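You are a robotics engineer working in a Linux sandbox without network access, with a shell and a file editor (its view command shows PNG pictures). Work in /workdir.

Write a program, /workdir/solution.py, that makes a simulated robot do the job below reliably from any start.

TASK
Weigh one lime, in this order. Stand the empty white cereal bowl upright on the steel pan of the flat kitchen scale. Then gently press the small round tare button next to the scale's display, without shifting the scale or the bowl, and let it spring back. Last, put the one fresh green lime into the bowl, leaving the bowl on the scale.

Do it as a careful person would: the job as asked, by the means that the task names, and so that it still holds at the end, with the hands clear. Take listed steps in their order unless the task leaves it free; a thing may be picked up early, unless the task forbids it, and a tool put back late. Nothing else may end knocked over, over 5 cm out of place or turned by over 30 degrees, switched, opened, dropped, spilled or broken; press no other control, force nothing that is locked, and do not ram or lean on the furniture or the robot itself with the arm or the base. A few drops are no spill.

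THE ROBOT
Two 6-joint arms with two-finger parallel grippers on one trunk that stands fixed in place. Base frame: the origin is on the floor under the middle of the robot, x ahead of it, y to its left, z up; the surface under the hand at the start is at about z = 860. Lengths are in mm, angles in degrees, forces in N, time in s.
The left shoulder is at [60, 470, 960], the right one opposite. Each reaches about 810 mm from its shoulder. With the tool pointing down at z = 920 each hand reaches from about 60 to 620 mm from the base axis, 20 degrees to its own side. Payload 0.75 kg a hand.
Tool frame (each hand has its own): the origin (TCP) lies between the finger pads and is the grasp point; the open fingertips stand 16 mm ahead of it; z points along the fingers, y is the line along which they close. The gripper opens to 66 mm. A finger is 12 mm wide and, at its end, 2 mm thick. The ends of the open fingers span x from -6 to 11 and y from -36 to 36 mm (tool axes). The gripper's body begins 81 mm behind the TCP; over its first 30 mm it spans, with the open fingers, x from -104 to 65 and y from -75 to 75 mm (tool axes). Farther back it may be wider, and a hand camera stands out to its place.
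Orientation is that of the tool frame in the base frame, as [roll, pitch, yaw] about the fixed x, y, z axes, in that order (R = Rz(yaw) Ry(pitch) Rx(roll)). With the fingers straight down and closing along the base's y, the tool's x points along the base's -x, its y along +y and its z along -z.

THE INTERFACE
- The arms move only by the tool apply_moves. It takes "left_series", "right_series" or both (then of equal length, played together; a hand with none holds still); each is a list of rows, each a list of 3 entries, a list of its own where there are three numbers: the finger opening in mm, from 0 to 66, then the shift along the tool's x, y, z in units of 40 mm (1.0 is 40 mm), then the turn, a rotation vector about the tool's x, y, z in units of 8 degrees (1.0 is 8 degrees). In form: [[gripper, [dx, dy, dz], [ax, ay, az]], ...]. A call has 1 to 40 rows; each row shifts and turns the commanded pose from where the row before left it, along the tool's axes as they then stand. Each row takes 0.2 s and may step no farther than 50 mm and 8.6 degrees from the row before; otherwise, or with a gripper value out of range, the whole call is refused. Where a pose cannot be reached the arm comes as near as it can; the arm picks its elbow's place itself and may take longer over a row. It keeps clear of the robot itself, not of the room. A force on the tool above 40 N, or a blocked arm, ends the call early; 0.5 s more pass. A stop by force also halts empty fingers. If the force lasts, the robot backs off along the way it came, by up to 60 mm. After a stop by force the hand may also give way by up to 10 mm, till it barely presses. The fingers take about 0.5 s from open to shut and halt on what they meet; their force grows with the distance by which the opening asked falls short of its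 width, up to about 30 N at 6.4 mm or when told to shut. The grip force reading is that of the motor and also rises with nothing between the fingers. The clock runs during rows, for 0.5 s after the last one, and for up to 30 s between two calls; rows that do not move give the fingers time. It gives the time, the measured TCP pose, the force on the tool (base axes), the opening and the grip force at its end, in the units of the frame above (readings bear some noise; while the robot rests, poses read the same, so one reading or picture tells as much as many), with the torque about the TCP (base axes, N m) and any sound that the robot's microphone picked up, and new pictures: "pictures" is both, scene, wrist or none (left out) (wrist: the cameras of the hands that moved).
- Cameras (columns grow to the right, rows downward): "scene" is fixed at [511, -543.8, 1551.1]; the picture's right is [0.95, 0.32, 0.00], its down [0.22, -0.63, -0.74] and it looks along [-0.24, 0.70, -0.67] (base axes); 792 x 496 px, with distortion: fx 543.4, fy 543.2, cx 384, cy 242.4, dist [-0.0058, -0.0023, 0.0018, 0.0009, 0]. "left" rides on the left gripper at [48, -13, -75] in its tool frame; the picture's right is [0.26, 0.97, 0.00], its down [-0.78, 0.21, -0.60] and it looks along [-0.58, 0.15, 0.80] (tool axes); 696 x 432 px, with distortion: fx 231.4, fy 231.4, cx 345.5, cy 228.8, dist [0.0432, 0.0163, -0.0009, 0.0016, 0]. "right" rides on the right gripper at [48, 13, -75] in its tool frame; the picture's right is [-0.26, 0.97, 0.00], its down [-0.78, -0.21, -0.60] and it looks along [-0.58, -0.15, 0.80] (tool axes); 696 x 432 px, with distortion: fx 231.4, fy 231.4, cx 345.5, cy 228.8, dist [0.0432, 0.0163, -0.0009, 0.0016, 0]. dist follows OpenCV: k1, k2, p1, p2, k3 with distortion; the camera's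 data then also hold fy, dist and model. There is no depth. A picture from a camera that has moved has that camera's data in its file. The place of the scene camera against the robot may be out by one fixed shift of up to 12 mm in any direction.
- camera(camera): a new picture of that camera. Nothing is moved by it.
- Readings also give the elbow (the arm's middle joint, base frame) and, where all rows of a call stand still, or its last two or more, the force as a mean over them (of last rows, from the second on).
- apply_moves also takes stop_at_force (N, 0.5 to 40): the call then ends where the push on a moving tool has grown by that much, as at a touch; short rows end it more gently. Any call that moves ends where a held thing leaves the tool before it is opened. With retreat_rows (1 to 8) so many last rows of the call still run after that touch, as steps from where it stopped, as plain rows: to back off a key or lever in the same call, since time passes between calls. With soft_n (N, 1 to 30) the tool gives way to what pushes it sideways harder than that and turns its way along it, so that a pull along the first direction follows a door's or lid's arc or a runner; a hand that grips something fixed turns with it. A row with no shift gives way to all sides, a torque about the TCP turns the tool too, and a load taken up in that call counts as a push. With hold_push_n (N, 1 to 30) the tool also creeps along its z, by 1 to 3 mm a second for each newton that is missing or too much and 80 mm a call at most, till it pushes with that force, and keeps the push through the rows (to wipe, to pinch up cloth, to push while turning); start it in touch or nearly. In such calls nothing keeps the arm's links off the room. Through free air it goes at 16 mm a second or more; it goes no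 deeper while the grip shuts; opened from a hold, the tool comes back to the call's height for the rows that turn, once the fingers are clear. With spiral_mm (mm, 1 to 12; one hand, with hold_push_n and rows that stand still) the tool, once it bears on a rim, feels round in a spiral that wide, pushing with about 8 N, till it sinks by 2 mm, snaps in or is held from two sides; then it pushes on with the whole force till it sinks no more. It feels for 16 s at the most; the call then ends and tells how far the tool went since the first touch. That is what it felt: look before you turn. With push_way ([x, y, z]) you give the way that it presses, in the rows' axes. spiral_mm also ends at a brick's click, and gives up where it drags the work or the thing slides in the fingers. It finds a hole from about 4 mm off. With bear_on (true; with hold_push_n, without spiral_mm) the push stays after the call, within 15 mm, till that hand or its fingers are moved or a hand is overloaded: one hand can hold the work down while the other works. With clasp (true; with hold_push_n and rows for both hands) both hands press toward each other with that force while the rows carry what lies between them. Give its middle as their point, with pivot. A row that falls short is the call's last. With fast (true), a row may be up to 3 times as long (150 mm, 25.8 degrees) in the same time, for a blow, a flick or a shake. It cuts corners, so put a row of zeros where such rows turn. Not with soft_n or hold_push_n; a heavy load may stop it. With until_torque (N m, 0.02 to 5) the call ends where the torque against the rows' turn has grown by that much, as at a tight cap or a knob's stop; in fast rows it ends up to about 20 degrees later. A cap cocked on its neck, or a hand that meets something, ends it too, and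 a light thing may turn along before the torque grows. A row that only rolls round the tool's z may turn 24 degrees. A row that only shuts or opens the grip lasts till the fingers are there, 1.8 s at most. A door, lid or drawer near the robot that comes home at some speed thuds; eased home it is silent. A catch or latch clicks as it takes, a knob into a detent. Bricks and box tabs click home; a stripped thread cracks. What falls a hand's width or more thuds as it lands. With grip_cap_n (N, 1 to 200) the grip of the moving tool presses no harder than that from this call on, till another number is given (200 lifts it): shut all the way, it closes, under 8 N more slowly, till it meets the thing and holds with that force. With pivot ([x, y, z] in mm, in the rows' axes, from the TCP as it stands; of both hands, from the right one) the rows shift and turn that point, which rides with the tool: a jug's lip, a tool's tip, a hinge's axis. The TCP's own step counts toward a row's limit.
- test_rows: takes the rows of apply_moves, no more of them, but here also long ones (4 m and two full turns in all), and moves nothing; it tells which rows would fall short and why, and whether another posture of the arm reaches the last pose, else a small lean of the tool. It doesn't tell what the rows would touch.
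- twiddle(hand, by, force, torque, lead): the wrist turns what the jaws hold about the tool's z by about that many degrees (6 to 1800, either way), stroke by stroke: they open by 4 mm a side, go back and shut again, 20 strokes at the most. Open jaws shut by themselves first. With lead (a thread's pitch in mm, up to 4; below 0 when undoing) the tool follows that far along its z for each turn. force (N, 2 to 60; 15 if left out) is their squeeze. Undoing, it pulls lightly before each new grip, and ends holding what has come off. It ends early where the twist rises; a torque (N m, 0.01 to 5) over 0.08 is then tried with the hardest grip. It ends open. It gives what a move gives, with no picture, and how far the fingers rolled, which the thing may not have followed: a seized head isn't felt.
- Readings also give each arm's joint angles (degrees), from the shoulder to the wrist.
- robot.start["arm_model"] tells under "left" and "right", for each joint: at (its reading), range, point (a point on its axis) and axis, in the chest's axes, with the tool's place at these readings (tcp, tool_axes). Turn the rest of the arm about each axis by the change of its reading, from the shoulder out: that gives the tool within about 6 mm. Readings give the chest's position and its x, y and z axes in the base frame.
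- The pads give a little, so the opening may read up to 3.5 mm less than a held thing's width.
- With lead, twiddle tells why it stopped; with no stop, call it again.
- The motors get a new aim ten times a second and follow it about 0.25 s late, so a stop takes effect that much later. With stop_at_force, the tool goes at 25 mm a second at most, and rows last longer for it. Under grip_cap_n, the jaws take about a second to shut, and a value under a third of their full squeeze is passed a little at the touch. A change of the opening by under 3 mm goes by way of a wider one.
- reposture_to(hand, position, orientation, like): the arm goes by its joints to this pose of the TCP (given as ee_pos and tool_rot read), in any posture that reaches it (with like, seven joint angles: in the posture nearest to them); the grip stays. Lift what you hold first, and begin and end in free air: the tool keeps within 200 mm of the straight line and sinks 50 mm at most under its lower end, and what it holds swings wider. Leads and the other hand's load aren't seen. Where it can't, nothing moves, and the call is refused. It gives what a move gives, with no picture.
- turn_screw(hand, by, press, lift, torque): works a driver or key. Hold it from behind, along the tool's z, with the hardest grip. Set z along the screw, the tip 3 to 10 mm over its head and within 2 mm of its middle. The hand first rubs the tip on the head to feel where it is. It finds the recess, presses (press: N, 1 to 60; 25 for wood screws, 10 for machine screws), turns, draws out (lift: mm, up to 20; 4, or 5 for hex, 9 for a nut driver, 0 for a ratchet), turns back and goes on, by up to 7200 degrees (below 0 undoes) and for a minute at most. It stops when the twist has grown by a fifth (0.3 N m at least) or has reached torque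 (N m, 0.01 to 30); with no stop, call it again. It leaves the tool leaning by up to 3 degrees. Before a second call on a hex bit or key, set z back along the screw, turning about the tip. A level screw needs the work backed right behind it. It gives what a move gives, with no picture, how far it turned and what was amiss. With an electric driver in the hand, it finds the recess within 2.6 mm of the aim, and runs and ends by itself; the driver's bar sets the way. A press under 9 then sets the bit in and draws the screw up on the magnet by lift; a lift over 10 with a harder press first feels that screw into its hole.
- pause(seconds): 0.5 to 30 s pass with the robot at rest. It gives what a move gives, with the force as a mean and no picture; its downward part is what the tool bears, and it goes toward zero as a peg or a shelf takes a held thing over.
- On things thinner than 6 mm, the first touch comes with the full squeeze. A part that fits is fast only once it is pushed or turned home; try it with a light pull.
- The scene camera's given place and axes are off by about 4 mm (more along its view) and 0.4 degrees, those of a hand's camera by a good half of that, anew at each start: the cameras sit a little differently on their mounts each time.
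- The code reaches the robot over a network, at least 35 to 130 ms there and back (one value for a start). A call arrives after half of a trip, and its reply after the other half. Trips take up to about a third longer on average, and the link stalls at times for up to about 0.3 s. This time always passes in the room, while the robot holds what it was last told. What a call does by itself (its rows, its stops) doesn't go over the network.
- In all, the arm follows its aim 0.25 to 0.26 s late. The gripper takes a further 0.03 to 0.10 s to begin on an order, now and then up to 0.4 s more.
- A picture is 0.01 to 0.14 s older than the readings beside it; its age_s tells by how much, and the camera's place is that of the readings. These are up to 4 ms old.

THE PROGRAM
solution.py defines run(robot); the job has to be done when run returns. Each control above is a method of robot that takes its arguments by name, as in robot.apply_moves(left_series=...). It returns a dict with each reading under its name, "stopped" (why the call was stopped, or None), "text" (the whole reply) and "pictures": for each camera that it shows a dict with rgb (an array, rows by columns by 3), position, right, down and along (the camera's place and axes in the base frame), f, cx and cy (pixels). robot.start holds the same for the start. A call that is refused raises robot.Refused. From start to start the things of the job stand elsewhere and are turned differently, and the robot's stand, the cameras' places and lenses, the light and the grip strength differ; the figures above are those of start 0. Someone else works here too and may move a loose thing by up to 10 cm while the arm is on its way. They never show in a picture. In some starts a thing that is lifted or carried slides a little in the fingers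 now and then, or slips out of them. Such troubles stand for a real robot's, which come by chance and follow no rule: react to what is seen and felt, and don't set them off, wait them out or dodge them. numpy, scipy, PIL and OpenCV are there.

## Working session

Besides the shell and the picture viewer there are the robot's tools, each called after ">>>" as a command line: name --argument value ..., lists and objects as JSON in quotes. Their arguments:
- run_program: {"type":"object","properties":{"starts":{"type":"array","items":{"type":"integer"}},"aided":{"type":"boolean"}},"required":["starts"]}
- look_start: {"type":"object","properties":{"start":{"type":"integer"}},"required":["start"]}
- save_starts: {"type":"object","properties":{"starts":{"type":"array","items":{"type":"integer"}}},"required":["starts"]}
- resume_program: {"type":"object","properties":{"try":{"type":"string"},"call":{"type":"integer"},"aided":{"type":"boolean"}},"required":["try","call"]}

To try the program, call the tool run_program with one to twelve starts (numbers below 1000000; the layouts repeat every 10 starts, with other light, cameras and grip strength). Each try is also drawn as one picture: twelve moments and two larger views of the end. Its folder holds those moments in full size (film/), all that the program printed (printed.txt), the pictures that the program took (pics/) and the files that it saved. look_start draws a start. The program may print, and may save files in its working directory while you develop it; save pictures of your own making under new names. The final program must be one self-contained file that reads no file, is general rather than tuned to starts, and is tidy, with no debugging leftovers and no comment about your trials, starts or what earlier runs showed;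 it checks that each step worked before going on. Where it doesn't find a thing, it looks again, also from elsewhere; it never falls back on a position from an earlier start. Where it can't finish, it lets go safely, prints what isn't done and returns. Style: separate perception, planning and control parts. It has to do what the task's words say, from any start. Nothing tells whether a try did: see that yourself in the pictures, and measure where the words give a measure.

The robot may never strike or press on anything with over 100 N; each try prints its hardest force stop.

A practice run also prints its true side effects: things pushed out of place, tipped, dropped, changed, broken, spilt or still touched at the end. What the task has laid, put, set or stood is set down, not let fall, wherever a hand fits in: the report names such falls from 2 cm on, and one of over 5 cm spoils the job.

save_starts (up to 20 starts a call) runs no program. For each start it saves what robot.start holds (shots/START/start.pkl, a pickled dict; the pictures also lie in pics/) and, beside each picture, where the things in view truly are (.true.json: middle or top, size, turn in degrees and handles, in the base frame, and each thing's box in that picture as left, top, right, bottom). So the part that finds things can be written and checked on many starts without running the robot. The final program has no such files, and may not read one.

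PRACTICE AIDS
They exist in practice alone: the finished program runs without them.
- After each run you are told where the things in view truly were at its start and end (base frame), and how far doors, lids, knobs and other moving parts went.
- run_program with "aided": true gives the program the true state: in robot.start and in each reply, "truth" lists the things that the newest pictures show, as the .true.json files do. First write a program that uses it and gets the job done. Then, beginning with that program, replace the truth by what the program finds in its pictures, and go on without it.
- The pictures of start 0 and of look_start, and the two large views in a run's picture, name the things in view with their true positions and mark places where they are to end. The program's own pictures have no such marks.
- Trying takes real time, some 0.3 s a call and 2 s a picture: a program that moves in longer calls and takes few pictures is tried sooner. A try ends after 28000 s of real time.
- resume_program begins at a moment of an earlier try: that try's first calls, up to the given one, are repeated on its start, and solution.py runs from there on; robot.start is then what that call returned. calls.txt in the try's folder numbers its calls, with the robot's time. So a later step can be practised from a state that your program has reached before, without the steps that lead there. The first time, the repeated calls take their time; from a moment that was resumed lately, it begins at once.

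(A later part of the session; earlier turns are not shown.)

```bash
cd /workdir/dev && wc sol.py && sed -n 1,420p sol.py
```

```text
  976  4951 43025 sol.py
"""Weighs a lime: stands the bowl on the scale, presses tare, and lays the lime in the bowl.

The scene camera finds the things and tells which step is due; the hand cameras guide each approach.
Lengths are in mm and angles in degrees, in the robot's base frame.
"""
import copy
import math
from dataclasses import dataclass, field, replace

import cv2
import numpy as np
from scipy.spatial.transform import Rotation

# ----------------------------------------------------------------------------------------------------
# Shapes and geometry
# ----------------------------------------------------------------------------------------------------

UP = np.array([0.0, 0.0, 1.0])
COUNTER_Z = 860.0
WORK_CENTRE = np.array([450.0, 0.0, COUNTER_Z])
WORK_RADIUS = 420.0

# The scale's origin is the middle of its top; x points away from the display.
SCALE_HALF = (110.0, 85.0)
SCALE_HEIGHT = 18.0
SCALE_CORNER = 21.0
PAN_CENTRE = np.array([18.0, 0.0, 0.0])
DISPLAY_CENTRE = np.array([-86.0, 0.0, 0.0])
DISPLAY_HALF = (12.0, 30.0)
ZERO_TEXT_WIDTH = 31.0
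BUTTON_TOP = np.array([-86.0, -55.0, 3.0])
BUTTON_RADIUS = 9.0

# The bowl's origin is the middle of its rim; its wall is given as (radius, height).
BOWL_RADIUS = 74.5
BOWL_HEIGHT = 68.0
BOWL_WALL = np.array([(75, 0), (73, -10), (70, -20), (65.5, -30), (59.5, -40), (51, -50), (39, -60), (33, -68)])
WALL_SLOPE = 20.0

LIME_RADII = np.array([28.5, 24.0, 23.5])
LIME_DEPTH_IN_BOWL = 37.0

# Points of the hand are in the tool frame; a finger's y counts outward from its pad.
SHOULDERS = {"left": np.array([60.0, 470.0, 960.0]), "right": np.array([60.0, -470.0, 960.0])}
WRIST = np.array([0.0, 0.0, -200.0])
FINGERS_DOWN = np.diag([-1.0, 1.0, -1.0])
FULL_OPENING = 66.0
FINGER_IN_VIEW = np.array([(11, 0, 16), (-6, 0, 16), (11, 3, 16), (-6, 3, 16), (22, 0, -35), (22, 23, -35),
                           (25, 24, -45), (25, 0, -45), (20, 24, -58), (-6, 0, -40), (-6, 0, -70)], float)


def turn(*vector):
    return Rotation.from_rotvec(vector, degrees=True).as_matrix()


def unit(v):
    return v / np.maximum(np.linalg.norm(v, axis=-1, keepdims=True), 1e-9)


def level(heading):
    angle = np.radians(heading)
    return np.stack([np.cos(angle), np.sin(angle), np.zeros_like(angle)], -1)


def gap(a, b):
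    """The level distance between two points."""
    return float(np.linalg.norm((a - b)[:2]))


def wrapped(angle, period=360.0):
    return (angle + period / 2) % period - period / 2


@dataclass
class Pose:
    """A frame, turned by yaw about the vertical and then by slant, a rotation vector about a level axis."""
    position: np.ndarray
    yaw: float = 0.0
    slant: np.ndarray = field(default_factory=lambda: np.zeros(2))

    @property
    def axes(self):
        return turn(*self.slant, 0) @ turn(0, 0, self.yaw)

    def place(self, local):
        return local @ self.axes.T + self.position

    def local(self, points):
        return (points - self.position) @ self.axes

    def shifted(self, by):
        return replace(self, position=self.position + by)


class HandPose(Pose):
    """A tool frame; with no slant the fingers point straight down."""

    @classmethod
    def from_axes(cls, position, axes, near_yaw):
        upright = axes @ FINGERS_DOWN
        slant = math.degrees(math.acos(min(upright[2, 2], 1.0))) * unit(np.cross(UP, upright[:, 2]))
        ahead = turn(*slant).T @ upright[:, 0]
        yaw = near_yaw + wrapped(math.degrees(math.atan2(ahead[1], ahead[0])) - near_yaw)
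        return cls(position, yaw, slant[:2])

    @property
    def axes(self):
        return super().axes @ FINGERS_DOWN

    def backed(self, distance):
        return self.shifted(-distance * self.axes[:, 2])

    def tilted(self, tilt):
        return HandPose.from_axes(self.position, turn(*tilt, 0) @ self.axes, self.yaw)

    def toward(self, other, share):
        pairs = ((self.position, other.position), (self.yaw, other.yaw), (self.slant, other.slant))
        return HandPose(*(a + share * (b - a) for a, b in pairs))


def over_scale(point, scale):
    return bool(np.all(np.abs(scale.local(point)[:2]) < SCALE_HALF))


# ----------------------------------------------------------------------------------------------------
# Perception
# ----------------------------------------------------------------------------------------------------

@dataclass
class Sighting(Pose):
    """A thing's pose in a view, with the hand's tilt that goes with it.

    seen is the share of its outline that is in view, support the share of that which lies on edges.
    """
    tilt: np.ndarray = field(default_factory=lambda: np.zeros(2))
    support: float = 0.0
    seen: float = 0.0


def sample(image, uv):
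    """Bilinear samples of an image at pixel positions of shape (rows, columns, 2); zero outside."""
    uv = uv.astype(np.float32)
    return cv2.remap(image, uv[..., 0], uv[..., 1], cv2.INTER_LINEAR)


class View:
    """A picture with its camera.

    A hand is truly tilted some degrees against its reading. Things are placed in a frame that is level
    and agrees with the reading at the TCP; that tilt is fitted along with their poses.
    """

    def __init__(self, picture, hand=None):
        self.rgb = picture["rgb"][..., :3].astype(np.float32) / 255
        self.lab = cv2.cvtColor(cv2.GaussianBlur(self.rgb, (0, 0), 0.7), cv2.COLOR_RGB2Lab)
        self.free = np.ones(self.rgb.shape[:2], np.float32)
        self.origin = np.array(picture["position"], float)
        self.axes = Rotation.from_matrix(np.transpose([picture[k] for k in ("right", "down", "along")])).as_matrix()
        self.focal = np.array([picture["f"], picture.get("fy", picture["f"])], float)
        self.centre = np.array([picture["cx"], picture["cy"]], float)
        self.dist = np.array(picture.get("dist", np.zeros(5)), float)
        self.pivot, self.tilt, self.tilt_doubt = self.origin, np.zeros(2), 0.01
        if hand is not None:
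            self.pivot, self.tilt, self.tilt_doubt = hand.reading.position, hand.tilt, hand.doubt
            for side in (-1, 1):
                uv = self._pixels(hand.reading.place((FINGER_IN_VIEW + [0, hand.opening / 2, 0]) * [1, side, 1]))
                self._hide(np.vstack([uv, uv + [0, 600]]))

    def _hide(self, uv, margin=8):
        hull = cv2.convexHull(np.clip(uv, -3000, 3000).astype(np.int32))
        cv2.fillConvexPoly(self.free, hull, 0)
        cv2.polylines(self.free, [hull], True, 0, 2 * margin)

    def _pixels(self, points):
        q = (points - self.origin) @ self.axes
        xy = q[..., :2] / np.maximum(q[..., 2:], 1.0)
        xy = xy * np.minimum(1.0, 2.5 / np.maximum(np.linalg.norm(xy, axis=-1, keepdims=True), 1e-9))
        x, y = xy[..., 0], xy[..., 1]
        k1, k2, p1, p2, k3 = self.dist
        r2 = x * x + y * y
        gain = 1 + r2 * (k1 + r2 * (k2 + r2 * k3))
        bent = np.stack([x * gain + 2 * p1 * x * y + p2 * (r2 + 2 * x * x),
                         y * gain + 2 * p2 * x * y + p1 * (r2 + 2 * y * y)], -1)
        return bent * self.focal + self.centre

    @property
    def eye(self):
        return (self.origin - self.pivot) @ turn(*self.tilt, 0) + self.pivot

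    def project(self, points, tilt=None):
        tilt = self.tilt if tilt is None else tilt
        return self._pixels((points - self.pivot) @ turn(*tilt, 0).T + self.pivot)

    def point_at(self, pixel, height):
        """Where the ray of a pixel comes down to a height."""
        bent = ((np.array(pixel) - self.centre) / self.focal).reshape(1, 1, 2)
        ray = self.axes @ np.append(cv2.undistortPoints(bent, np.eye(3), self.dist), 1) @ turn(*self.tilt, 0)
        return self.eye + ray * (height - self.eye[2]) / min(ray[2], -0.01)

    def pixels_per_mm(self, points):
        return self.focal[0] / np.maximum((points - self.origin) @ self.axes[:, 2], 30.0)

    def shows(self, uv):
        return sample(self.free, uv) > 0.99

    def without(self, points):
        """This view with the hull of some points masked out."""
        other = copy.copy(self)
        other.free = self.free.copy()
        other._hide(self.project(points), margin=3)
        return other


# An outline is a function of the eye's place in the thing's frame; it gives edge points and their tangents.

def rounded_box(centre, half, radius, step):
    points, tangents = [], []
    for quarter, signs in enumerate([(1, 1), (-1, 1), (-1, -1), (1, -1)]):
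        corner = centre + np.append(np.subtract(half, radius) * signs, 0)
        arc = round(radius * math.pi / 2 / step)
        for angle in 90 * (quarter + (np.arange(arc) + 0.5) / max(arc, 1)):
            points.append(corner + radius * level(angle))
            tangents.append(level(angle + 90))
        length = 2 * (half[quarter % 2] - radius)
        straight = round(length / step)
        for run_length in length * (np.arange(straight) + 0.5) / max(straight, 1):
            tangents.append(level(90.0 * quarter + 180))
            points.append(corner + radius * level(90.0 * quarter + 90) + run_length * tangents[-1])
    return np.array([points, tangents])


SCALE_EDGES = np.hstack([rounded_box(-1.5 * UP, SCALE_HALF, SCALE_CORNER, 5.0),
                         rounded_box(DISPLAY_CENTRE, DISPLAY_HALF, 0.0, 3.0),
                         rounded_box(BUTTON_TOP - 1.5 * UP, (BUTTON_RADIUS,) * 2, BUTTON_RADIUS, 2.0)])
BOWL_RIM = rounded_box(np.zeros(3), (BOWL_RADIUS,) * 2, BOWL_RADIUS, 4.0)
BOWL_SURFACE = np.vstack([radius * level(np.arange(0.0, 360, 15)) + height * UP for radius, height in BOWL_WALL])


def scale_outline(_eye):
    return SCALE_EDGES


def bowl_outline(_eye):
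    return BOWL_RIM


def lime_outline(eye):
    """The silhouette of an ellipsoid: that of a unit sphere, stretched."""
    eye = eye / LIME_RADII
    near = 1 / max(eye @ eye, 1.1)
    across = np.linalg.svd(eye[None])[2][1:]
    angles = np.arange(0.0, 360, 6)
    points = near * eye + math.sqrt(1 - near) * level(angles)[:, :2] @ across
    return points * LIME_RADII, unit(level(angles + 90)[:, :2] @ across * LIME_RADII)


def find_edges(view, uv, normals, reach):
    """The offset along each normal to the likeliest edge, and that edge's contrast."""
    offsets = np.arange(-reach - 1, reach + 1.25, 0.5)
    line = uv[:, None] + normals[:, None] * offsets[:, None]
    along = normals[:, None, ::-1] * [-1, 1]
    before, on, after = (sample(view.lab, line + k * along) for k in (-1.5, 0, 1.5))
    profile = (before + on + after) / 3
    across = np.linalg.norm(profile[:, 4:] - profile[:, :-4], axis=-1) / 2
    sideways = np.linalg.norm(after - before, axis=-1)[:, 2:-2] / 3
    clear = view.shows(line)
    contrast = np.maximum(across - sideways, 0) * (clear[:, 4:] & clear[:, :-4])
    offsets = offsets[2:-2]
    padded = np.pad(contrast, ((0, 0), (1, 1)), constant_values=np.inf)
    peaks = (contrast >= padded[:, :-2]) & (contrast >= padded[:, 2:])
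    best = (peaks * np.sqrt(contrast) * np.exp(-0.5 * (offsets / reach) ** 2)).argmax(1)
    rows = np.arange(len(uv))
    low, mid, high = (contrast[rows, np.clip(best + k, 0, len(offsets) - 1)] for k in (-1, 0, 1))
    shift = 0.25 * (high - low) / np.maximum(2 * mid - low - high, 1e-3)
    return offsets[best] + np.clip(shift, -0.25, 0.25), mid * peaks[rows, best]


def fit_outline(view, outline, guess, reach, height_doubt, yaw_doubt, tilt_doubt):
    """Draws an outline onto the picture's edges, starting reach pixels wide and narrowing down."""
    def pose(v):
        return Pose(v[:3], v[3], v[4:6])

    def pixels(v, local):
        return view.project(pose(v).place(local), v[6:])

    v = anchor = np.r_[guess.position, guess.yaw, guess.slant, view.tilt]
    slant_doubt = 6.0 if np.linalg.norm(guess.slant) > 1 else 0.01
    stiffness = np.array([50, 50, height_doubt, yaw_doubt, slant_doubt, slant_doubt, tilt_doubt, tilt_doubt]) ** -2.0
    for width in np.geomspace(reach, 2.5, 5):
        points, tangents = outline(pose(v).local(view.eye))
        slack = 0.6 * view.pixels_per_mm(pose(v).place(points))
        uv = pixels(v, points)
        normals = unit(pixels(v, points + 0.5 * tangents) - uv)[:, ::-1] * [-1, 1]
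        offset, contrast = find_edges(view, uv, normals, width + np.median(slack))
        target = uv + offset[:, None] * normals
        trust = 0.1 * np.clip(contrast / 3.0, 0, 1) ** 2
        for _ in range(3):
            now = pixels(v, points)
            miss = np.sum((target - now) * normals, 1)
            slope = np.stack([np.sum((pixels(v + 0.05 * e, points) - now) * normals, 1) / 0.05 for e in np.eye(8)], 1)
            weight = trust / (1 + (miss / (0.3 * width + 0.5 * slack)) ** 2) ** 2
            v = v + np.linalg.solve(slope.T @ (slope * weight[:, None]) + np.diag(stiffness),
                                    slope.T @ (weight * miss) + stiffness * (anchor - v))
    visible = view.shows(pixels(v, points)[None])[0]
    hits = visible & (np.abs(miss) < 1.1 + slack) & (contrast > 1.0)
    return Sighting(v[:3], v[3], v[4:6], v[6:], hits.sum() / max(visible.sum(), 1), visible.mean())


def laid_flat(view, plane, half, cell):
    """The picture laid onto the xy plane of a pose: its colours, which cells are seen, and their places."""
    xs, ys = (np.arange(-h, h + cell / 2, cell) for h in half)
    grid = plane.place(np.stack(np.broadcast_arrays(xs[:, None], ys[None, :], 0.0), -1))
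    uv = view.project(grid)
    return sample(view.lab, uv), view.shows(uv), grid


def search_outline(view, outline, around, radius, yaws):
    """The best few poses for a flat outline within radius of a pose, by matching edge directions."""
    points, tangents = outline(1000 * UP)
    cell = 2.0 if radius < 100 else 3.0
    middle = math.ceil(np.linalg.norm(points, axis=1).max() / cell) + 1
    flat, valid, grid = laid_flat(view, Pose(around.position, 0, around.slant), [radius + middle * cell] * 2, cell)
    gx, gy = np.gradient(cv2.GaussianBlur(flat, (0, 0), 0.8), axis=(0, 1))
    doubled = np.sum((gx + 1j * gy) ** 2, -1) * cv2.erode(valid.astype(np.uint8), np.ones((5, 5)))
    doubled /= np.abs(doubled) + 3.0 ** 2
    fields = [cv2.GaussianBlur(part.astype(np.float32), (0, 0), 1.2) for part in (doubled.real, doubled.imag)]
    best, best_yaw = np.full(valid.shape, -1.0), np.zeros(valid.shape)
    for yaw in yaws:
        cells = np.rint((points @ turn(0, 0, -yaw))[:, :2] / cell).astype(int) + middle
        wanted = -(tangents @ turn(0, 0, -yaw) @ [1, 1j, 0]) ** 2 / len(points)
        score = 0
        for image, values in zip(fields, (wanted.real, wanted.imag)):
            kernel = np.zeros((2 * middle + 1,) * 2, np.float32)
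            np.add.at(kernel, tuple(cells.T), values)
            score = score + cv2.filter2D(image, -1, kernel, borderType=cv2.BORDER_CONSTANT)
        best_yaw[score > best] = yaw
        best = np.maximum(best, score)
    best[np.linalg.norm(grid - around.position, axis=-1) > radius] = -1
    found = []
    for _ in range(3):
        peak = np.unravel_index(best.argmax(), best.shape)
        found.append(Pose(grid[peak], best_yaw[peak], around.slant))
        best[np.linalg.norm(grid - grid[peak], axis=-1) < 10] = -1
    return found


def best_of(sightings, support=0.68, seen=0.27):
    good = [s for s in sightings if s is not None and s.support >= support and s.seen >= seen]
    return max(good, key=lambda s: (s.support - 0.4) * s.seen, default=None)


def match(view, outline, around, radius, yaws=(0.0,)):
    """The sighting of a flat outline within radius of a pose, or None."""
    reach = np.clip(3 + 4 * view.pixels_per_mm(around.position), 6, 12)
    fits = [fit_outline(view, outline, guess, reach, 8.0, 10.0 if len(yaws) > 1 else 0.01, view.tilt_doubt)
            for guess in search_outline(view, outline, around, radius, yaws)]
    return best_of(fit for fit in fits
                   if abs(fit.position[2] - around.position[2]) < 28 and np.linalg.norm(fit.tilt) < 9)


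def track_scale(view, last):
    return match(view, scale_outline, last, 60, last.yaw + np.arange(-9, 10, 3))


def track_bowl(view, last):
    return match(view, bowl_outline, last, 90)


def track_bowl_past_lime(view, last):
    """As track_bowl, for a hand that holds the lime."""
    return track_bowl(view.without(view.pivot + 36 * np.vstack([np.eye(3), -np.eye(3)])), last)


def find_scale(view, last):
    everywhere = Pose(WORK_CENTRE + SCALE_HEIGHT * UP)
    return last and track_scale(view, last) or match(view, scale_outline, everywhere, WORK_RADIUS, range(-180, 180, 4))


def find_bowl(view):
    """The bowl's rim: upright on the counter or the scale, or else leaning between the two."""
    def search(rise, slant):
        return match(view, bowl_outline, Pose(WORK_CENTRE + (BOWL_HEIGHT + rise) * UP, 0, slant), WORK_RADIUS)

    upright = best_of(search(rise, np.zeros(2)) for rise in (0, SCALE_HEIGHT))
    if upright and upright.support > 0.8:
        return upright
    leaning = best_of((search(SCALE_HEIGHT / 2, 13 * level(way)[:2]) for way in np.arange(0.0, 360, 45)), 0.8)
    return leaning if leaning and np.linalg.norm(leaning.slant) > 6 else upright


def find_scale_and_bowl(view, last_scale):
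    """Both sightings, either of which may be None; what the bowl stands on settles its distance."""
    bowl = find_bowl(view)
    scale = find_scale(view.without(bowl.place(BOWL_SURFACE)) if bowl else view, last_scale)
    if scale and bowl and np.linalg.norm(bowl.slant) < 1:
        pixel, rim_z = view.project(bowl.position), scale.position[2] + BOWL_HEIGHT
        on_scale = view.point_at(pixel, rim_z)
        bowl.position = on_scale if over_scale(on_scale, scale) else view.point_at(pixel, rim_z - SCALE_HEIGHT)
    return scale, bowl


def lime_patches(view):
    """The middle pixels of the strongly yellow-green patches, largest first."""
    hue, saturation, value = np.moveaxis(cv2.cvtColor(cv2.GaussianBlur(view.rgb, (0, 0), 0.8), cv2.COLOR_RGB2HSV), -1, 0)
    chroma = saturation * value * ((hue > 52) & (hue < 100) & (saturation > 0.3))
    mask = cv2.morphologyEx((chroma > 0.16).astype(np.uint8), cv2.MORPH_OPEN, np.ones((3, 3)))
    _, labels, stats, _ = cv2.connectedComponentsWithStats(mask)
    middles = []
    for label in 1 + np.argsort(-stats[1:, cv2.CC_STAT_AREA])[:4]:
        patch = labels == label
        strong = np.percentile(chroma[patch], 85)
        if patch.sum() >= 60 and strong > 0.25:
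            middles.append(cv2.minEnclosingCircle(np.argwhere(patch & (chroma > 0.5 * strong))[:, ::-1].copy())[0])
    return middles


def match_lime(view, guesses):
    fits = [fit_outline(view, lime_outline, Pose(guess, yaw), 3 + 7 * view.pixels_per_mm(guess), 4.0, 60.0, 0.01)
            for guess in guesses for yaw in (0.0, 60.0, 120.0)]
    return best_of(fits, support=0.6, seen=0.4)
```

```bash
cd /workdir/dev && sed -n 420,976p sol.py
```

```text
    return best_of(fits, support=0.6, seen=0.4)


def track_lime(view, last):
    guesses = (view.point_at(pixel, last.position[2]) for pixel in lime_patches(view))
    return match_lime(view, [guess for guess in guesses if gap(guess, last.position) < 130])


def find_lime(view, scale, bowl):
    """The lime where it rests: in the bowl, on the scale or on the counter."""
    def resting_place(pixel):
        in_bowl = view.point_at(pixel, bowl.position[2] - LIME_DEPTH_IN_BOWL)
        on_scale = view.point_at(pixel, scale.position[2] + LIME_RADII[2])
        if gap(in_bowl, bowl.position) < 45:
            return in_bowl
        return on_scale if over_scale(on_scale, scale) else view.point_at(pixel, on_scale[2] - SCALE_HEIGHT)

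    guesses = map(resting_place, lime_patches(view))
    return match_lime(view, [guess for guess in guesses if gap(guess, WORK_CENTRE) < 1.4 * WORK_RADIUS])


def reads_zero(view, scale):
    """Whether the display's text is as short as a lone zero with its unit; None where it can't be read."""
    cell = 0.5
    display = Pose(scale.place(DISPLAY_CENTRE), scale.yaw)
    flat, valid, _ = laid_flat(view, display, np.subtract(DISPLAY_HALF, 2.5), cell)
    light = flat[..., 0]
    paper, ink = np.percentile(light, [80, 3])
    columns = np.flatnonzero((light < (paper + ink) / 2).sum(0) >= 3)
    if valid.mean() < 0.9 or paper - ink < 15 or len(columns) < 10:
        return None
    return bool(np.ptp(columns) * cell < 1.2 * ZERO_TEXT_WIDTH)


# ----------------------------------------------------------------------------------------------------
# Planning
# ----------------------------------------------------------------------------------------------------

EASY_STRETCH = 588.0
FULL_STRETCH = 599.0
MAX_SPIN = 160.0
TCP = np.zeros(3)
LIME_IN_HAND = np.array([3.0, 0.0, 6.0])
RIM_GRIP_RADIUS = 72.0
RIM_GRIP_DEPTH = 11.0
RELEASE_OPENING = 54.0


def bearing(side, point):
    x, y, _ = point - SHOULDERS[side]
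    return math.degrees(math.atan2(y, x))


def outward(side):
    return 1 if side == "left" else -1


def reaching(side, target, held, lean, spin, swing=0.0):
    """The pose that brings the tool point held to the target, the fingers leaning away from the shoulder.

    With no spin the camera is on the shoulder's side; swing turns the whole hand about the vertical.
    """
    heading = bearing(side, target) + swing
    pose = HandPose(np.zeros(3), heading - spin, lean * level(heading - 90)[:2])
    return pose.shifted(target - pose.place(held))


def reachable(hand, pose):
    return np.linalg.norm(pose.tilted(hand.tilt).place(WRIST) - SHOULDERS[hand.side]) <= EASY_STRETCH


def within_reach(side, pose):
    """The pose, drawn toward the shoulder as far as the arm's length asks."""
    offset = pose.place(WRIST) - SHOULDERS[side]
    excess = math.hypot(*offset[:2]) - math.sqrt(max(FULL_STRETCH ** 2 - offset[2] ** 2, 0))
    return pose.shifted(-max(excess, 0) * unit(offset * [1, 1, 0]))


def best_side(*needs):
    """The arm with the least far to reach, for (point, extra length that its pose asks) pairs."""
    return min(SHOULDERS, key=lambda side: max(gap(point, SHOULDERS[side]) + extra for point, extra in needs))


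def parking_pose(side):
    return HandPose(np.array([265.0, 320.0 * outward(side), 1120.0]), -90.0 * outward(side))


def lookout_poses(side):
    places = (((330, 160), 0), ((400, 20), 0), ((380, 300), 40), ((330, 160), -70), ((330, 160), 70))
    return [reaching(side, np.array([x, y * outward(side), 1090.0]), TCP, 10, spin * outward(side))
            for (x, y), spin in places]


def hand_points(opening):
    """Points on the fingers, the camera and the face of the gripper's body."""
    sections = np.array([[(x, side * (opening / 2 + y), z) for x in xs for y in (0, thickness) for side in (-1, 1)]
                         for z, xs, thickness in ((16, (-4, 10), 2), (-55, (-13, 32), 26), (-81, (-20, 32), 42))])
    fingers = [np.linspace(sections[0], sections[1], 10), np.linspace(sections[1], sections[2], 4)]
    camera = [(x, y, -66) for x in (42, 60) for y in (-22, 0, 22)]
    body = [(x, y, -81) for x in np.linspace(-104, 65, 9) for y in np.linspace(-75, 75, 8)]
    return np.vstack([*np.concatenate(fingers), camera, body])


def room_to_bowl(points, bowl):
    local = bowl.local(points)
    wall = np.concatenate([np.linspace(a, b, 3) for a, b in zip(BOWL_WALL, BOWL_WALL[1:])])
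    return np.linalg.norm(np.c_[np.hypot(local[:, 0], local[:, 1]), local[:, 2]][:, None] - wall, axis=-1).min()


def room_to_scale(points, scale):
    local = scale.local(points)
    return np.linalg.norm(np.maximum(np.c_[np.abs(local[:, :2]) - SCALE_HALF, local[:, 2]], 0), axis=1).min()


def swept(pose, points):
    """The hand's points along the last stretch of its way in."""
    return np.vstack([pose.backed(distance).place(points) for distance in (0, 20, 45)])


def plan_rim_grip(hand, bowl):
    """The fingers astride the bowl's wall on the shoulder's side, and along that wall."""
    target = bowl.place(-RIM_GRIP_RADIUS * level(bearing(hand.side, bowl.position)) - RIM_GRIP_DEPTH * UP)
    pose = reaching(hand.side, target, TCP, WALL_SLOPE, 90 * outward(hand.side))
    return replace(pose, slant=pose.slant + bowl.slant)


def lime_side(lime, bowl_place):
    return best_side((lime.position, 80), (bowl_place, 0))


def plan_bowl_on_pan(hand, scale, lime):
    """The pan's middle, or a little short of it where the lime's arm would have far to reach."""
    place = scale.place(PAN_CENTRE) + BOWL_HEIGHT * UP
    if lime:
        side = lime_side(lime, place)
        place = place - np.clip(gap(place, SHOULDERS[side]) - 670, 0, 14) * level(bearing(side, place))
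    return plan_rim_grip(hand, Pose(place))


def carry_height(bowl, scale, lime):
    """How far over its place on the pan the bowl is carried: low, unless the lime is in the way."""
    way = np.linspace(bowl.position, scale.place(PAN_CENTRE), 20)
    return 72 if lime and min(gap(point, lime.position) for point in way) < 100 else 34


def plan_press(hand, scale, bowl):
    """The shut fingertips on the button, with the display in view and the hand clear of the bowl."""
    points, options = hand_points(0), []
    for lean in (22, 12, 30, 38, 46):
        for spin in (0, -40, 40, -80, 80):
            tip = np.array([4 + 4 * math.cos(math.radians(spin)), 0, 16])
            pose = reaching(hand.side, scale.place(BUTTON_TOP), tip, lean, spin)
            if reachable(hand, pose):
                room = room_to_bowl(swept(pose, points), bowl)
                options.append((min(room, 18) - abs(spin) / 10 - abs(lean - 22) / 4, pose))
    return max(options, key=lambda option: option[0], default=(0, None))[1]


def plan_lime_grip(hand, lime, scale, bowl):
    """A grip across the lime's short side that keeps the hand off the scale, the bowl and the ground."""
    points, options = hand_points(FULL_OPENING), []
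    heading = bearing(hand.side, lime.position)
    for lean in (8, 0, 16, 24, 32, 40):
        for twist in np.arange(-180.0, 180, 15):
            spin = wrapped(heading - lime.yaw + twist)
            pose = reaching(hand.side, lime.position, LIME_IN_HAND, lean, spin)
            pose = pose.shifted(max(lime.position[2] - LIME_RADII[2] + 9 - pose.place(points)[:, 2].min(), 0) * UP)
            if abs(spin) <= MAX_SPIN and reachable(hand, pose):
                way = swept(pose, points)
                room = min(room_to_bowl(way, bowl), room_to_scale(way, scale))
                lifted = pose.place(LIME_IN_HAND)[2] - lime.position[2]
                bother = abs(wrapped(twist, 180)) / 8 + abs(lean - 8) / 8 + abs(pose.yaw - hand.reading.yaw) / 60
                options.append((min(room, 20) - bother - lifted, pose))
    return max(options, key=lambda option: option[0], default=(0, None))[1]


def plan_lime_release(hand, bowl):
    """The lime just over the bowl's floor, the hand as upright as its reach allows.

    The fingers' slim side is turned to the near rim; a swing keeps the wrist's roll off its end stop.
    """
    points = hand_points(RELEASE_OPENING)
    way = math.copysign(1, bearing(hand.side, hand.reading.position) - hand.reading.yaw)
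    for over_floor in range(6, 16):
        target = bowl.position - (LIME_DEPTH_IN_BOWL - over_floor) * UP
        poses = (reaching(hand.side, target, LIME_IN_HAND, lean, 180 * way, 10 * way) for lean in range(18, 50))
        pose = next((pose for pose in poses if reachable(hand, pose)), None)
        if pose is None or room_to_bowl(pose.place(points), bowl) > 13:
            break
    return pose


def stands_on_pan(bowl, scale, tolerance):
    return gap(bowl.position, scale.place(PAN_CENTRE)) < tolerance and np.linalg.norm(bowl.slant) < 6


def lies_in(lime, bowl):
    return lime is not None and gap(lime.position, bowl.position) < 45 and lime.position[2] < bowl.position[2]


# ----------------------------------------------------------------------------------------------------
# Control
# ----------------------------------------------------------------------------------------------------

MAX_ROWS = 40
JOINT_SLACK = 28.0
FREE_LAG = 11.0
CLEAR_Z = 1025.0
LAG_LOW, LAG_HIGH = np.array([-9.0, -9.0, -28.0]), np.array([9.0, 9.0, 20.0])


class Setback(Exception):
    """Something went wrong that another attempt may mend."""


class Arm:
    """One arm. Its rows step a commanded pose, the aim, which the soft joints trail; so that aim is tracked."""

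    def __init__(self, robot, side):
        self.robot, self.side = robot, side
        self.tilt, self.doubt = np.zeros(2), 4.0
        self.taken_from, self.held_width = None, 0.0
        self._take(robot.start, bearing(side, np.array(robot.start[side + "_ee_pos"])))
        self.aim, self.grip = self.reading, min(max(self.opening, 0.0), FULL_OPENING)

    def _take(self, reply, near_yaw):
        axes = Rotation.from_euler("xyz", reply[self.side + "_tool_rot"], degrees=True).as_matrix()
        self.reading = HandPose.from_axes(np.array(reply[self.side + "_ee_pos"], float), axes, near_yaw)
        self.opening = reply[self.side + "_gripper_width"]
        self.reply = reply

    def _row(self, before, after):
        shift = before.local(after.position) / 40
        twist = Rotation.from_matrix(before.axes.T @ after.axes).as_rotvec(degrees=True) / 8
        return [float(self.grip), shift.tolist(), twist.tolist()]

    def _follow(self, aims, step=25.0, rest=0, pictures="none"):
        path = [self.aim]
        for aim in aims:
            start = path[-1]
            angle = math.hypot(aim.yaw - start.yaw, np.linalg.norm(aim.slant - start.slant))
            count = max(1, math.ceil(np.linalg.norm(aim.position - start.position) / step), math.ceil(angle / 7))
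            path += [within_reach(self.side, start.toward(aim, (k + 1) / count)) for k in range(count)]
        path += [path[-1]] * rest
        for first in range(0, len(path) - 1, MAX_ROWS):
            part = path[first:first + MAX_ROWS + 1]
            rows = [self._row(before, after) for before, after in zip(part, part[1:])]
            shown = pictures if first + MAX_ROWS + 1 >= len(path) else "none"
            reply = self.robot.apply_moves(**{self.side + "_series": rows}, pictures=shown)
            self._take(reply, bearing(self.side, part[-1].position) if reply["stopped"] else part[-1].yaw)
            if reply["stopped"]:
                self.aim = self.reading
                raise Setback(f"the {self.side} arm was stopped ({reply['stopped']})")
            lag = self.reading.position - part[-1].position
            self.aim = part[-1].shifted(lag - np.clip(lag, LAG_LOW, LAG_HIGH))
            if self.taken_from is not None and not self.holding:
                self.taken_from = None
                raise Setback(f"the {self.side} hand lost what it held")

    @property
    def holding(self):
        return self.taken_from is not None and self.opening > 0.3 * self.held_width

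    @property
    def lag(self):
        return self.reading.position - self.aim.position

    def move(self, *poses, step=25.0):
        """Aims at the poses in turn; the hand ends up to a joint's slack off the last."""
        self._follow([pose.tilted(self.tilt) for pose in poses], step)

    def look(self, *poses, rest=2):
        """Moves, comes to rest and takes a picture."""
        self._follow([pose.tilted(self.tilt) for pose in poses], rest=rest, pictures="wrist")
        return View(self.reply["pictures"][self.side], self)

    def learn_tilt(self, sighting):
        self.tilt, self.doubt = sighting.tilt, 1.2

    def settle(self, pose, tolerance=2.5, allowed=8.0):
        """Comes down to a pose, allowing for the lag and correcting what is left of it.

        It never corrects upward, which would only take up the joints' slack.
        """
        for _ in range(4):
            miss = self.miss(pose)
            self.move(pose.shifted(self.aim.position + miss - pose.position), step=12.0)
            if self.lag[2] > FREE_LAG + 3:
                self._follow([self.aim.shifted((self.lag[2] - FREE_LAG / 2) * UP)])
                break
            if np.linalg.norm(self.miss(pose)) < tolerance:
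                break
        if np.linalg.norm(self.miss(pose)) > allowed:
            raise Setback(f"the {self.side} hand was held up on its way in")

    def miss(self, pose):
        return np.minimum(pose.position - self.reading.position, [np.inf, np.inf, 0])

    def sink(self, depth, over=None):
        """A short step down, steering toward the vertical through a pose."""
        steer = 0.5 * self.miss(over) * [1, 1, 0] if over else 0
        self._follow([self.aim.shifted(steer - depth * UP)], rest=1)

    def touch_down(self, over, step, depth, lag, until=lambda: False):
        """Sinks in steps until the hand is held up, which shows as so much lag."""
        for _ in range(math.ceil(depth / step)):
            self.sink(step, over)
            if until() or self.lag[2] > lag:
                return

    def set_grip(self, opening):
        self.grip = opening
        self._follow([], rest=3)

    def grasp(self, narrowest, widest):
        self.set_grip(0.0)
        if not narrowest < self.opening < widest:
            self.set_grip(min(self.opening + 30, FULL_OPENING))
            raise Setback(f"the {self.side} hand did not get a proper grip")
        self.taken_from, self.held_width = self.reading.tilted(-self.tilt), self.opening

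    def release(self, opening):
        self.taken_from = None
        self.set_grip(opening)

    def withdraw(self, height=CLEAR_Z):
        """Backs out upward. The joints' slack is taken up first, or the hand would start off sideways."""
        if self.aim.position[2] < height:
            lifted = self.aim.shifted(min(JOINT_SLACK, height - self.aim.position[2]) * UP)
            back = -self.aim.axes[:, 2] / -self.aim.axes[2, 2] - UP
            way = UP + back * min(1.0, math.tan(math.radians(WALL_SLOPE)) / max(np.linalg.norm(back), 1e-6))
            self._follow([lifted, lifted.shifted((height - lifted.position[2]) * way)], step=18.0)

    def set_down(self, pose):
        """Lowers what is held until it is borne, about at the pose, and lets go of it."""
        self.settle(pose.shifted(14 * UP), tolerance=4.0, allowed=15.0)
        self.touch_down(pose, step=3.5, depth=55.0, lag=np.clip(self.lag[2], 1, FREE_LAG) + 4.5)
        self.release(min(self.opening + 30, FULL_OPENING))

    def put_back(self):
        """Returns what is held to where it was taken from."""
        home = self.taken_from
        height = max(self.aim.position[2], home.position[2] + 55)
        if gap(self.reading.position, home.position) > 15:
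            self.withdraw(height if self.held_width < 30 else CLEAR_Z)
            self.move(home.shifted((self.aim.position[2] - home.position[2]) * UP))
        self.set_down(home)

    def park(self):
        goal = parking_pose(self.side)
        if np.linalg.norm(self.aim.position - goal.position) > 20:
            self.withdraw()
            self.grip = FULL_OPENING
            self.move(goal)


# ----------------------------------------------------------------------------------------------------
# The job
# ----------------------------------------------------------------------------------------------------

MAX_ROUNDS = 14
STEPS = ("the bowl is not standing on the scale", "the scale is not tared", "the lime is not in the bowl")


class Job:
    """Surveys the counter, does the first step that is not done, and so on until all is seen to be done."""

    def __init__(self, robot):
        self.robot = robot
        self.arms = {side: Arm(robot, side) for side in SHOULDERS}
        self.scale = self.bowl = self.lime = None
        self.offsets = {side: np.zeros(3) for side in SHOULDERS}
        self.tared = False
        self.steps_done = 0

    def work(self):
        for _ in range(MAX_ROUNDS):
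            try:
                self.clear_hands()
                self.survey()
                self.steps_done = self.count_steps_done()
                if self.steps_done == len(STEPS):
                    return
                (self.stand_bowl, self.press_tare, self.put_lime)[self.steps_done]()
            except (Setback, self.robot.Refused) as trouble:
                print(f"Setback: {trouble}.")

    def count_steps_done(self):
        if not stands_on_pan(self.bowl, self.scale, 36 if self.tared else 26):
            return 0
        if not self.tared:
            return 1
        return 3 if lies_in(self.lime, self.bowl) else 2

    def clear_hands(self):
        for arm in self.arms.values():
            if arm.holding:
                arm.put_back()
            arm.taken_from = None
            arm.park()

    # Looking

    def scene_view(self):
        return View(self.robot.camera(camera="scene")["pictures"]["scene"])

    def views(self):
        """The scene camera's view, then those of each hand from several places."""
        yield self.scene_view()
        for arm in self.arms.values():
            for pose in lookout_poses(arm.side):
                yield arm.look(pose)
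            arm.park()
        yield self.scene_view()

    def survey(self):
        """Finds the things anew; the lime need not be found until its turn has come."""
        scale = bowl = lime = None
        for view in self.views():
            if not (scale and bowl):
                new_scale, new_bowl = find_scale_and_bowl(view, scale or self.scale)
                scale, bowl = new_scale or scale, new_bowl or bowl
            if scale and bowl:
                lime = find_lime(view, scale, bowl)
                if lime or not self.tared:
                    break
        else:
            raise Setback("the " + ("lime" if scale and bowl else "bowl" if scale else "scale") + " was not found")
        self.scale, self.bowl, self.lime = scale, bowl, lime
        self.clear_hands()

    def as_felt_by(self, arm, thing):
        """A surveyed thing in the frame of an arm's readings."""
        return thing.shifted(self.offsets[arm.side])

    def sight(self, arm, pose, track, last):
        """Looks for a thing from a pose, and from two more above it if need be."""
        for shift in ((0, 0, 0), (25, 0, -45), (-15, 20, -70)):
            sighting = track(arm.look(pose.shifted(pose.axes @ shift)), last)
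            if sighting:
                return sighting
        raise Setback(f"the {arm.side} hand's camera lost sight of its goal")

    def close_in(self, arm, track, sighting, plan, distances):
        """Nears a thing in stages with a look at each, and starts over where it has moved.

        Gives the last sighting and the pose planned for it.
        """
        stage = 0
        for _ in range(3 * len(distances)):
            pose = plan(sighting)
            if pose is None:
                raise Setback(f"the goal is out of the {arm.side} arm's reach")
            if stage == len(distances):
                return sighting, pose
            last, sighting = sighting, self.sight(arm, pose.backed(distances[stage]), track, sighting)
            if track is not track_lime:
                arm.learn_tilt(sighting)
            if gap(sighting.position, last.position) < (15 if stage else 35):
                stage += 1
            elif stage:
                arm.withdraw()
                stage = 0
        raise Setback("the goal did not hold still")

    def scale_tracker(self, arm):
        bowl = self.as_felt_by(arm, self.bowl).place(BOWL_SURFACE)
        return lambda view, last: track_scale(view.without(bowl), last)

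    def note_offset(self, arm, scale):
        offset = scale.position - self.scale.position
        if np.linalg.norm(offset) > 45:
            raise Setback("the scale was moved")
        self.offsets[arm.side] = offset

    # The steps

    def stand_bowl(self):
        arm = self.arms[best_side((self.bowl.position, 0), (self.scale.place(PAN_CENTRE), 0))]
        scale, _ = self.close_in(arm, self.scale_tracker(arm), self.as_felt_by(arm, self.scale),
                                 lambda scale: plan_bowl_on_pan(arm, scale, self.lime), (150,))
        self.note_offset(arm, scale)
        arm.grip = 60.0
        _, grip = self.close_in(arm, track_bowl, self.as_felt_by(arm, self.bowl),
                                lambda bowl: plan_rim_grip(arm, bowl), (140, 85, 50))
        arm.settle(grip)
        arm.grasp(3.0, 20.0)
        self.tared = self.tared and lies_in(self.lime, self.bowl)
        goal = plan_bowl_on_pan(arm, scale, self.lime)
        height = goal.position[2] + carry_height(self.bowl, self.scale, self.lime)
        arm.move(*(pose.shifted((height - pose.position[2]) * UP) for pose in (grip, goal)), step=15.0)
        arm.set_down(goal)

    def press_tare(self):
        arm = self.arms[best_side((self.scale.place(BUTTON_TOP), 0))]
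        track = self.scale_tracker(arm)

        def plan(scale):
            return plan_press(arm, scale, self.bowl.shifted(scale.position - self.scale.position))

        scale, _ = self.close_in(arm, track, self.as_felt_by(arm, self.scale), plan, (130,))
        self.note_offset(arm, scale)
        arm.grip = 0.0
        scale, press = self.close_in(arm, track, scale, plan, (60, 28))

        def clicked():
            return "click" in str(arm.reply.get("heard"))

        arm.settle(press.shifted(8 * UP), tolerance=3.0)
        arm.touch_down(press, step=2.0, depth=30.0, lag=FREE_LAG + 5, until=clicked)
        heard = clicked()
        if heard:
            arm.sink(1.5)
        arm.withdraw(press.position[2] + 75)
        for _ in range(3):
            view = arm.look(rest=10)
            scale = track(view, scale) or scale
            zero = reads_zero(view, scale)
            if zero:
                break
        self.tared = heard if zero is None else zero
        if not self.tared:
            raise Setback("the display did not go to zero")

    def put_lime(self):
        arm = self.arms[lime_side(self.lime, self.bowl.position)]
        scale, bowl, lime = (self.as_felt_by(arm, thing) for thing in (self.scale, self.bowl, self.lime))
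        _, grip = self.close_in(arm, track_lime, lime, lambda lime: plan_lime_grip(arm, lime, scale, bowl),
                                (130, 75, 45))
        arm.settle(grip)
        arm.grasp(35.0, 62.0)
        arm.withdraw()
        seen, release = self.close_in(arm, track_bowl_past_lime, bowl, lambda bowl: plan_lime_release(arm, bowl),
                                      (130, 85, 45))
        if not stands_on_pan(seen, scale, 45):
            raise Setback("the bowl was moved off the pan")
        arm.settle(release, tolerance=3.5, allowed=18.0)
        arm.release(min(max(RELEASE_OPENING, arm.opening + 9), FULL_OPENING))

    def finish(self):
        """Leaves the hands empty and clear, and tells what is not done."""
        for _ in range(3):
            try:
                self.clear_hands()
                break
            except (Setback, self.robot.Refused) as trouble:
                print(f"Setback: {trouble}.")
        if self.steps_done < len(STEPS):
            print("Not done: " + "; ".join(STEPS[self.steps_done:]) + ".")
        else:
            print("Done: the bowl is on the scale, tared, with the lime in it.")


def run(robot):
    job = Job(robot)
    job.work()
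    job.finish()
```

```bash
cd /workdir/dev && cat ed.py harness.py build.sh nt.sh an.py tr.py lg.py; ls /workdir /workdir/runs
```

```text
class Ed:
    def __init__(s,f='/workdir/dev/sol.py'): s.f=f; s.s=open(f).read()
    def rep(s,a,b,n=1):
        assert s.s.count(a)==n,(a,s.s.count(a)); s.s=s.s.replace(a,b)
    def block(s,a,b,new):
        i=s.s.index(a); j=s.s.index(b,i+1); s.s=s.s[:i]+new+s.s[j:]
    def save(s): open(s.f,'w').write(s.s)


# ---- development harness ----
import pickle as _pickle, traceback as _tb, time as _time
_WATCH=['track_scale','track_bowl','track_lime','find_lime','find_scale_and_bowl','reads_zero','plan_lime_release']
_LOG=[]; _NOTES=open('notes.txt','w')
np.set_printoptions(suppress=True,precision=1,linewidth=220)
def note(*a): print(*a,file=_NOTES,flush=True)
def _pack(r):
    r=dict(r); r['pictures']={k:{**p,'rgb':cv2.imencode('.png',np.ascontiguousarray(p['rgb']))[1]} for k,p in r.get('pictures',{}).items()}; return r
class _Recorder:
    def __init__(s,robot): s._r=robot; s.start=robot.start; s.Refused=robot.Refused; _LOG.append(('start',{},_pack(robot.start)))
    def __getattr__(s,name):
        def call(**kw):
            r=getattr(s._r,name)(**kw); _LOG.append((name,kw,_pack(r))); o=''
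            for h in ('left','right'):
                if h+'_series' in kw or kw.get('hand')==h:
                    o+=f" {h[0]} n{len(kw.get(h+'_series',[]))} {r[h+'_ee_pos']} F{r[h+'_ft_force']} w{r[h+'_gripper_width']}/{r[h+'_grasp_force']}"
            extra={k:v for k,v in kw.items() if 'series' not in k and k!='pictures'}
            known=('t:','left','right','chest','taken')
            words=[l for l in r['text'].split('\n') if not l.startswith(known)]
            note(f"#{len(_LOG)-1} t{r.get('t')}{o} {extra or ''} {list(r['pictures']) or ''} {r['stopped'] or ''} {words or ''}")
            return r
        return call
def _watch(name):
    f=globals()[name]
    def g(*a,**k):
        t=_time.process_time(); r=f(*a,**k)
        for x in (r if isinstance(r,tuple) else [r]):
            if isinstance(x,Sighting): note(f'    {name}: {x.position} yaw {x.yaw:.1f} slant {x.slant} tilt {x.tilt} sup {x.support:.2f} seen {x.seen:.2f} ({_time.process_time()-t:.1f}s)')
            elif isinstance(x,Pose): note(f'    {name}: {x.position} yaw {x.yaw:.1f} lean {np.linalg.norm(x.slant):.0f}')
            else: note(f'    {name}: {x}')
        return r
    globals()[name]=g
for _n in _WATCH:
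    if _n in globals(): _watch(_n)
_follow=Arm._follow
def _f(s,*a,**k):
    _follow(s,*a,**k); print(f'        lag {s.lag} rot {s.reading.slant-s.aim.slant} {s.reading.yaw-s.aim.yaw:.1f} stretch {np.linalg.norm(s.aim.place(WRIST)-SHOULDERS[s.side]):.0f} q {np.array(s.reply[s.side+"_joint angles"])[4:]}',file=_NOTES)
Arm._follow=_f
_print=print
def print(*a,**k):
    _print(*a,**k)
    if 'file' not in k: _print('>>>',*a,file=_NOTES,flush=True)
_run=run
def run(robot):
    try: _run(_Recorder(robot))
    except BaseException: note(_tb.format_exc()); raise
    finally: _pickle.dump(_LOG,open('log.pkl','wb'))
cd /workdir/dev; cat sol.py harness.py > ../solution.py
# compact notes of the latest run of a start
d=$(ls -d /workdir/runs/*_start$1 | tail -1)
awk '/^#/{printf "\n%s",$0;next} /^        lag/{sub(/ +/," ");sub(/ rot .* stretch/," st");sub(/ q .*/,"");printf "%s",$0;next} {printf "\n%s",$0}' $d/notes.txt | sed -E 's/ slant \[ ?-?0\. +-?0\.\]//; s/ tilt \[ ?-?0\. +-?0\.\]//; s/  +/ /g' | cut -c1-220
import pickle,sys,glob,re,numpy as np
np.set_printoptions(suppress=True,precision=0,linewidth=200)
for d in sorted(glob.glob(f'/workdir/runs/{sys.argv[1]}_start*'),key=lambda s:int(s.split('start')[-1])):
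    L=pickle.load(open(d+'/log.pkl','rb')); N=open(d+'/notes.txt').read()
    T={}; hist=[]
    for n,kw,r in L:
        T=dict(T); T.update({t['name']:t for t in r.get('truth',[])}); hist.append(T)
    o=[]; held={'left':0,'right':0}; F=0; placed=None; tilt=0
    for i,(n,kw,r) in enumerate(L):
        for h in held:
            if h+'_series' in kw:
                g=kw[h+'_series'][0][0]; w=r[h+'_gripper_width']; F=max(F,np.linalg.norm(r[h+'_ft_force']))
                if g==0 and w>3:
                    if not held[h]: o.append(f'{h[0]}grip{w:.0f}')
                    elif abs(w-held[h])>1.5: o.append(f'w{w:.0f}@{i}')
                    held[h]=w
                elif held[h]:
                    nm='cereal bowl' if held[h]<25 else 'lime'; held[h]=0
                    if T:
                        o.append(f"{'LOST' if g==0 else 'fall'}{hist[i-1][nm]['centre'][2]-hist[min(i+2,len(L)-1)][nm]['centre'][2]:.0f}")
                        if nm!='lime': placed=i
                    elif g==0: o.append('LOST')
    if T and placed:
        P=np.array([h['cereal bowl']['centre'] for h in hist[placed:]]); s=np.array(hist[-1]['kitchen scale']['centre'])
        o.append(f"off{P[0,:2]-s[:2]-[18,0]} shift{np.linalg.norm(P-P[0],axis=1).max():.0f} tilt{max(h['cereal bowl']['tilt'] for h in hist[placed:])}")
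    sup={k:min([float(x) for x in re.findall(k+r':.*sup ([\d.]+)',N)] or [0]) for k in ('track_scale','track_bowl','track_lime','find_lime','and_bowl')}
    print(d.split('/')[-1],' '.join(o),f'F{F:.0f}',' '.join(f'{v:.2f}' for v in sup.values()),'None:',re.findall(r'(\w+): None',N),re.findall(r'reads_zero: (\w+)',N),'lean',re.findall(r'release.*lean (\d+)',N)[-1:],re.findall(r'heard: (\w+)',N),re.findall(r'>>> (Set.*|Not.*)',N))
from lg import *
L=load(sys.argv[1]); last={}
for i,(n,kw,r) in enumerate(L):
    for t in r.get('truth',[]):
        if t['name'] in ('cereal bowl','lime','kitchen scale','kitchen scale tare button'):
            v=(t['centre'],t.get('tilt'),t.get('now'),t.get('yaw'))
            if last.get(t['name'])!=v: print(i,r.get('t'),t['name'],v)
            last[t['name']]=v
import pickle,cv2,glob,sys,numpy as np
from mont import mont
def folder(n): return sorted(glob.glob(f'/workdir/runs/*_start{n}'))[-1] if str(n).isdigit() else '/workdir/runs/'+n
def load(n):
    L=pickle.load(open(folder(n)+'/log.pkl','rb'))
    for _,_,r in L:
        for p in r['pictures'].values(): p['rgb']=cv2.imdecode(p['rgb'],1)
    return L
if __name__=='__main__':
    L=load(sys.argv[1]); ims=[]
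    for a in sys.argv[4:]:
        k=int(a.rstrip('sw'))
        for c,p in L[k][2]['pictures'].items():
            if a[-1]=='s' and c!='scene' or a[-1]=='w' and c=='scene': continue
            im=p['rgb'][...,::-1].copy(); cv2.putText(im,f'{k} {c}',(5,25),0,0.9,(0,255,255),2); ims.append(im)
    mont(ims,int(sys.argv[2]),scale=float(sys.argv[3]))
/workdir:
dev
pics
runs
shots
solution.py
start0

/workdir/runs:
002_start0
003_start1
003_start3
003_start5
004_start3
005_start0
005_start1
006_start0
006_start2
006_start3
006_start4
006_start5
006_start6
```

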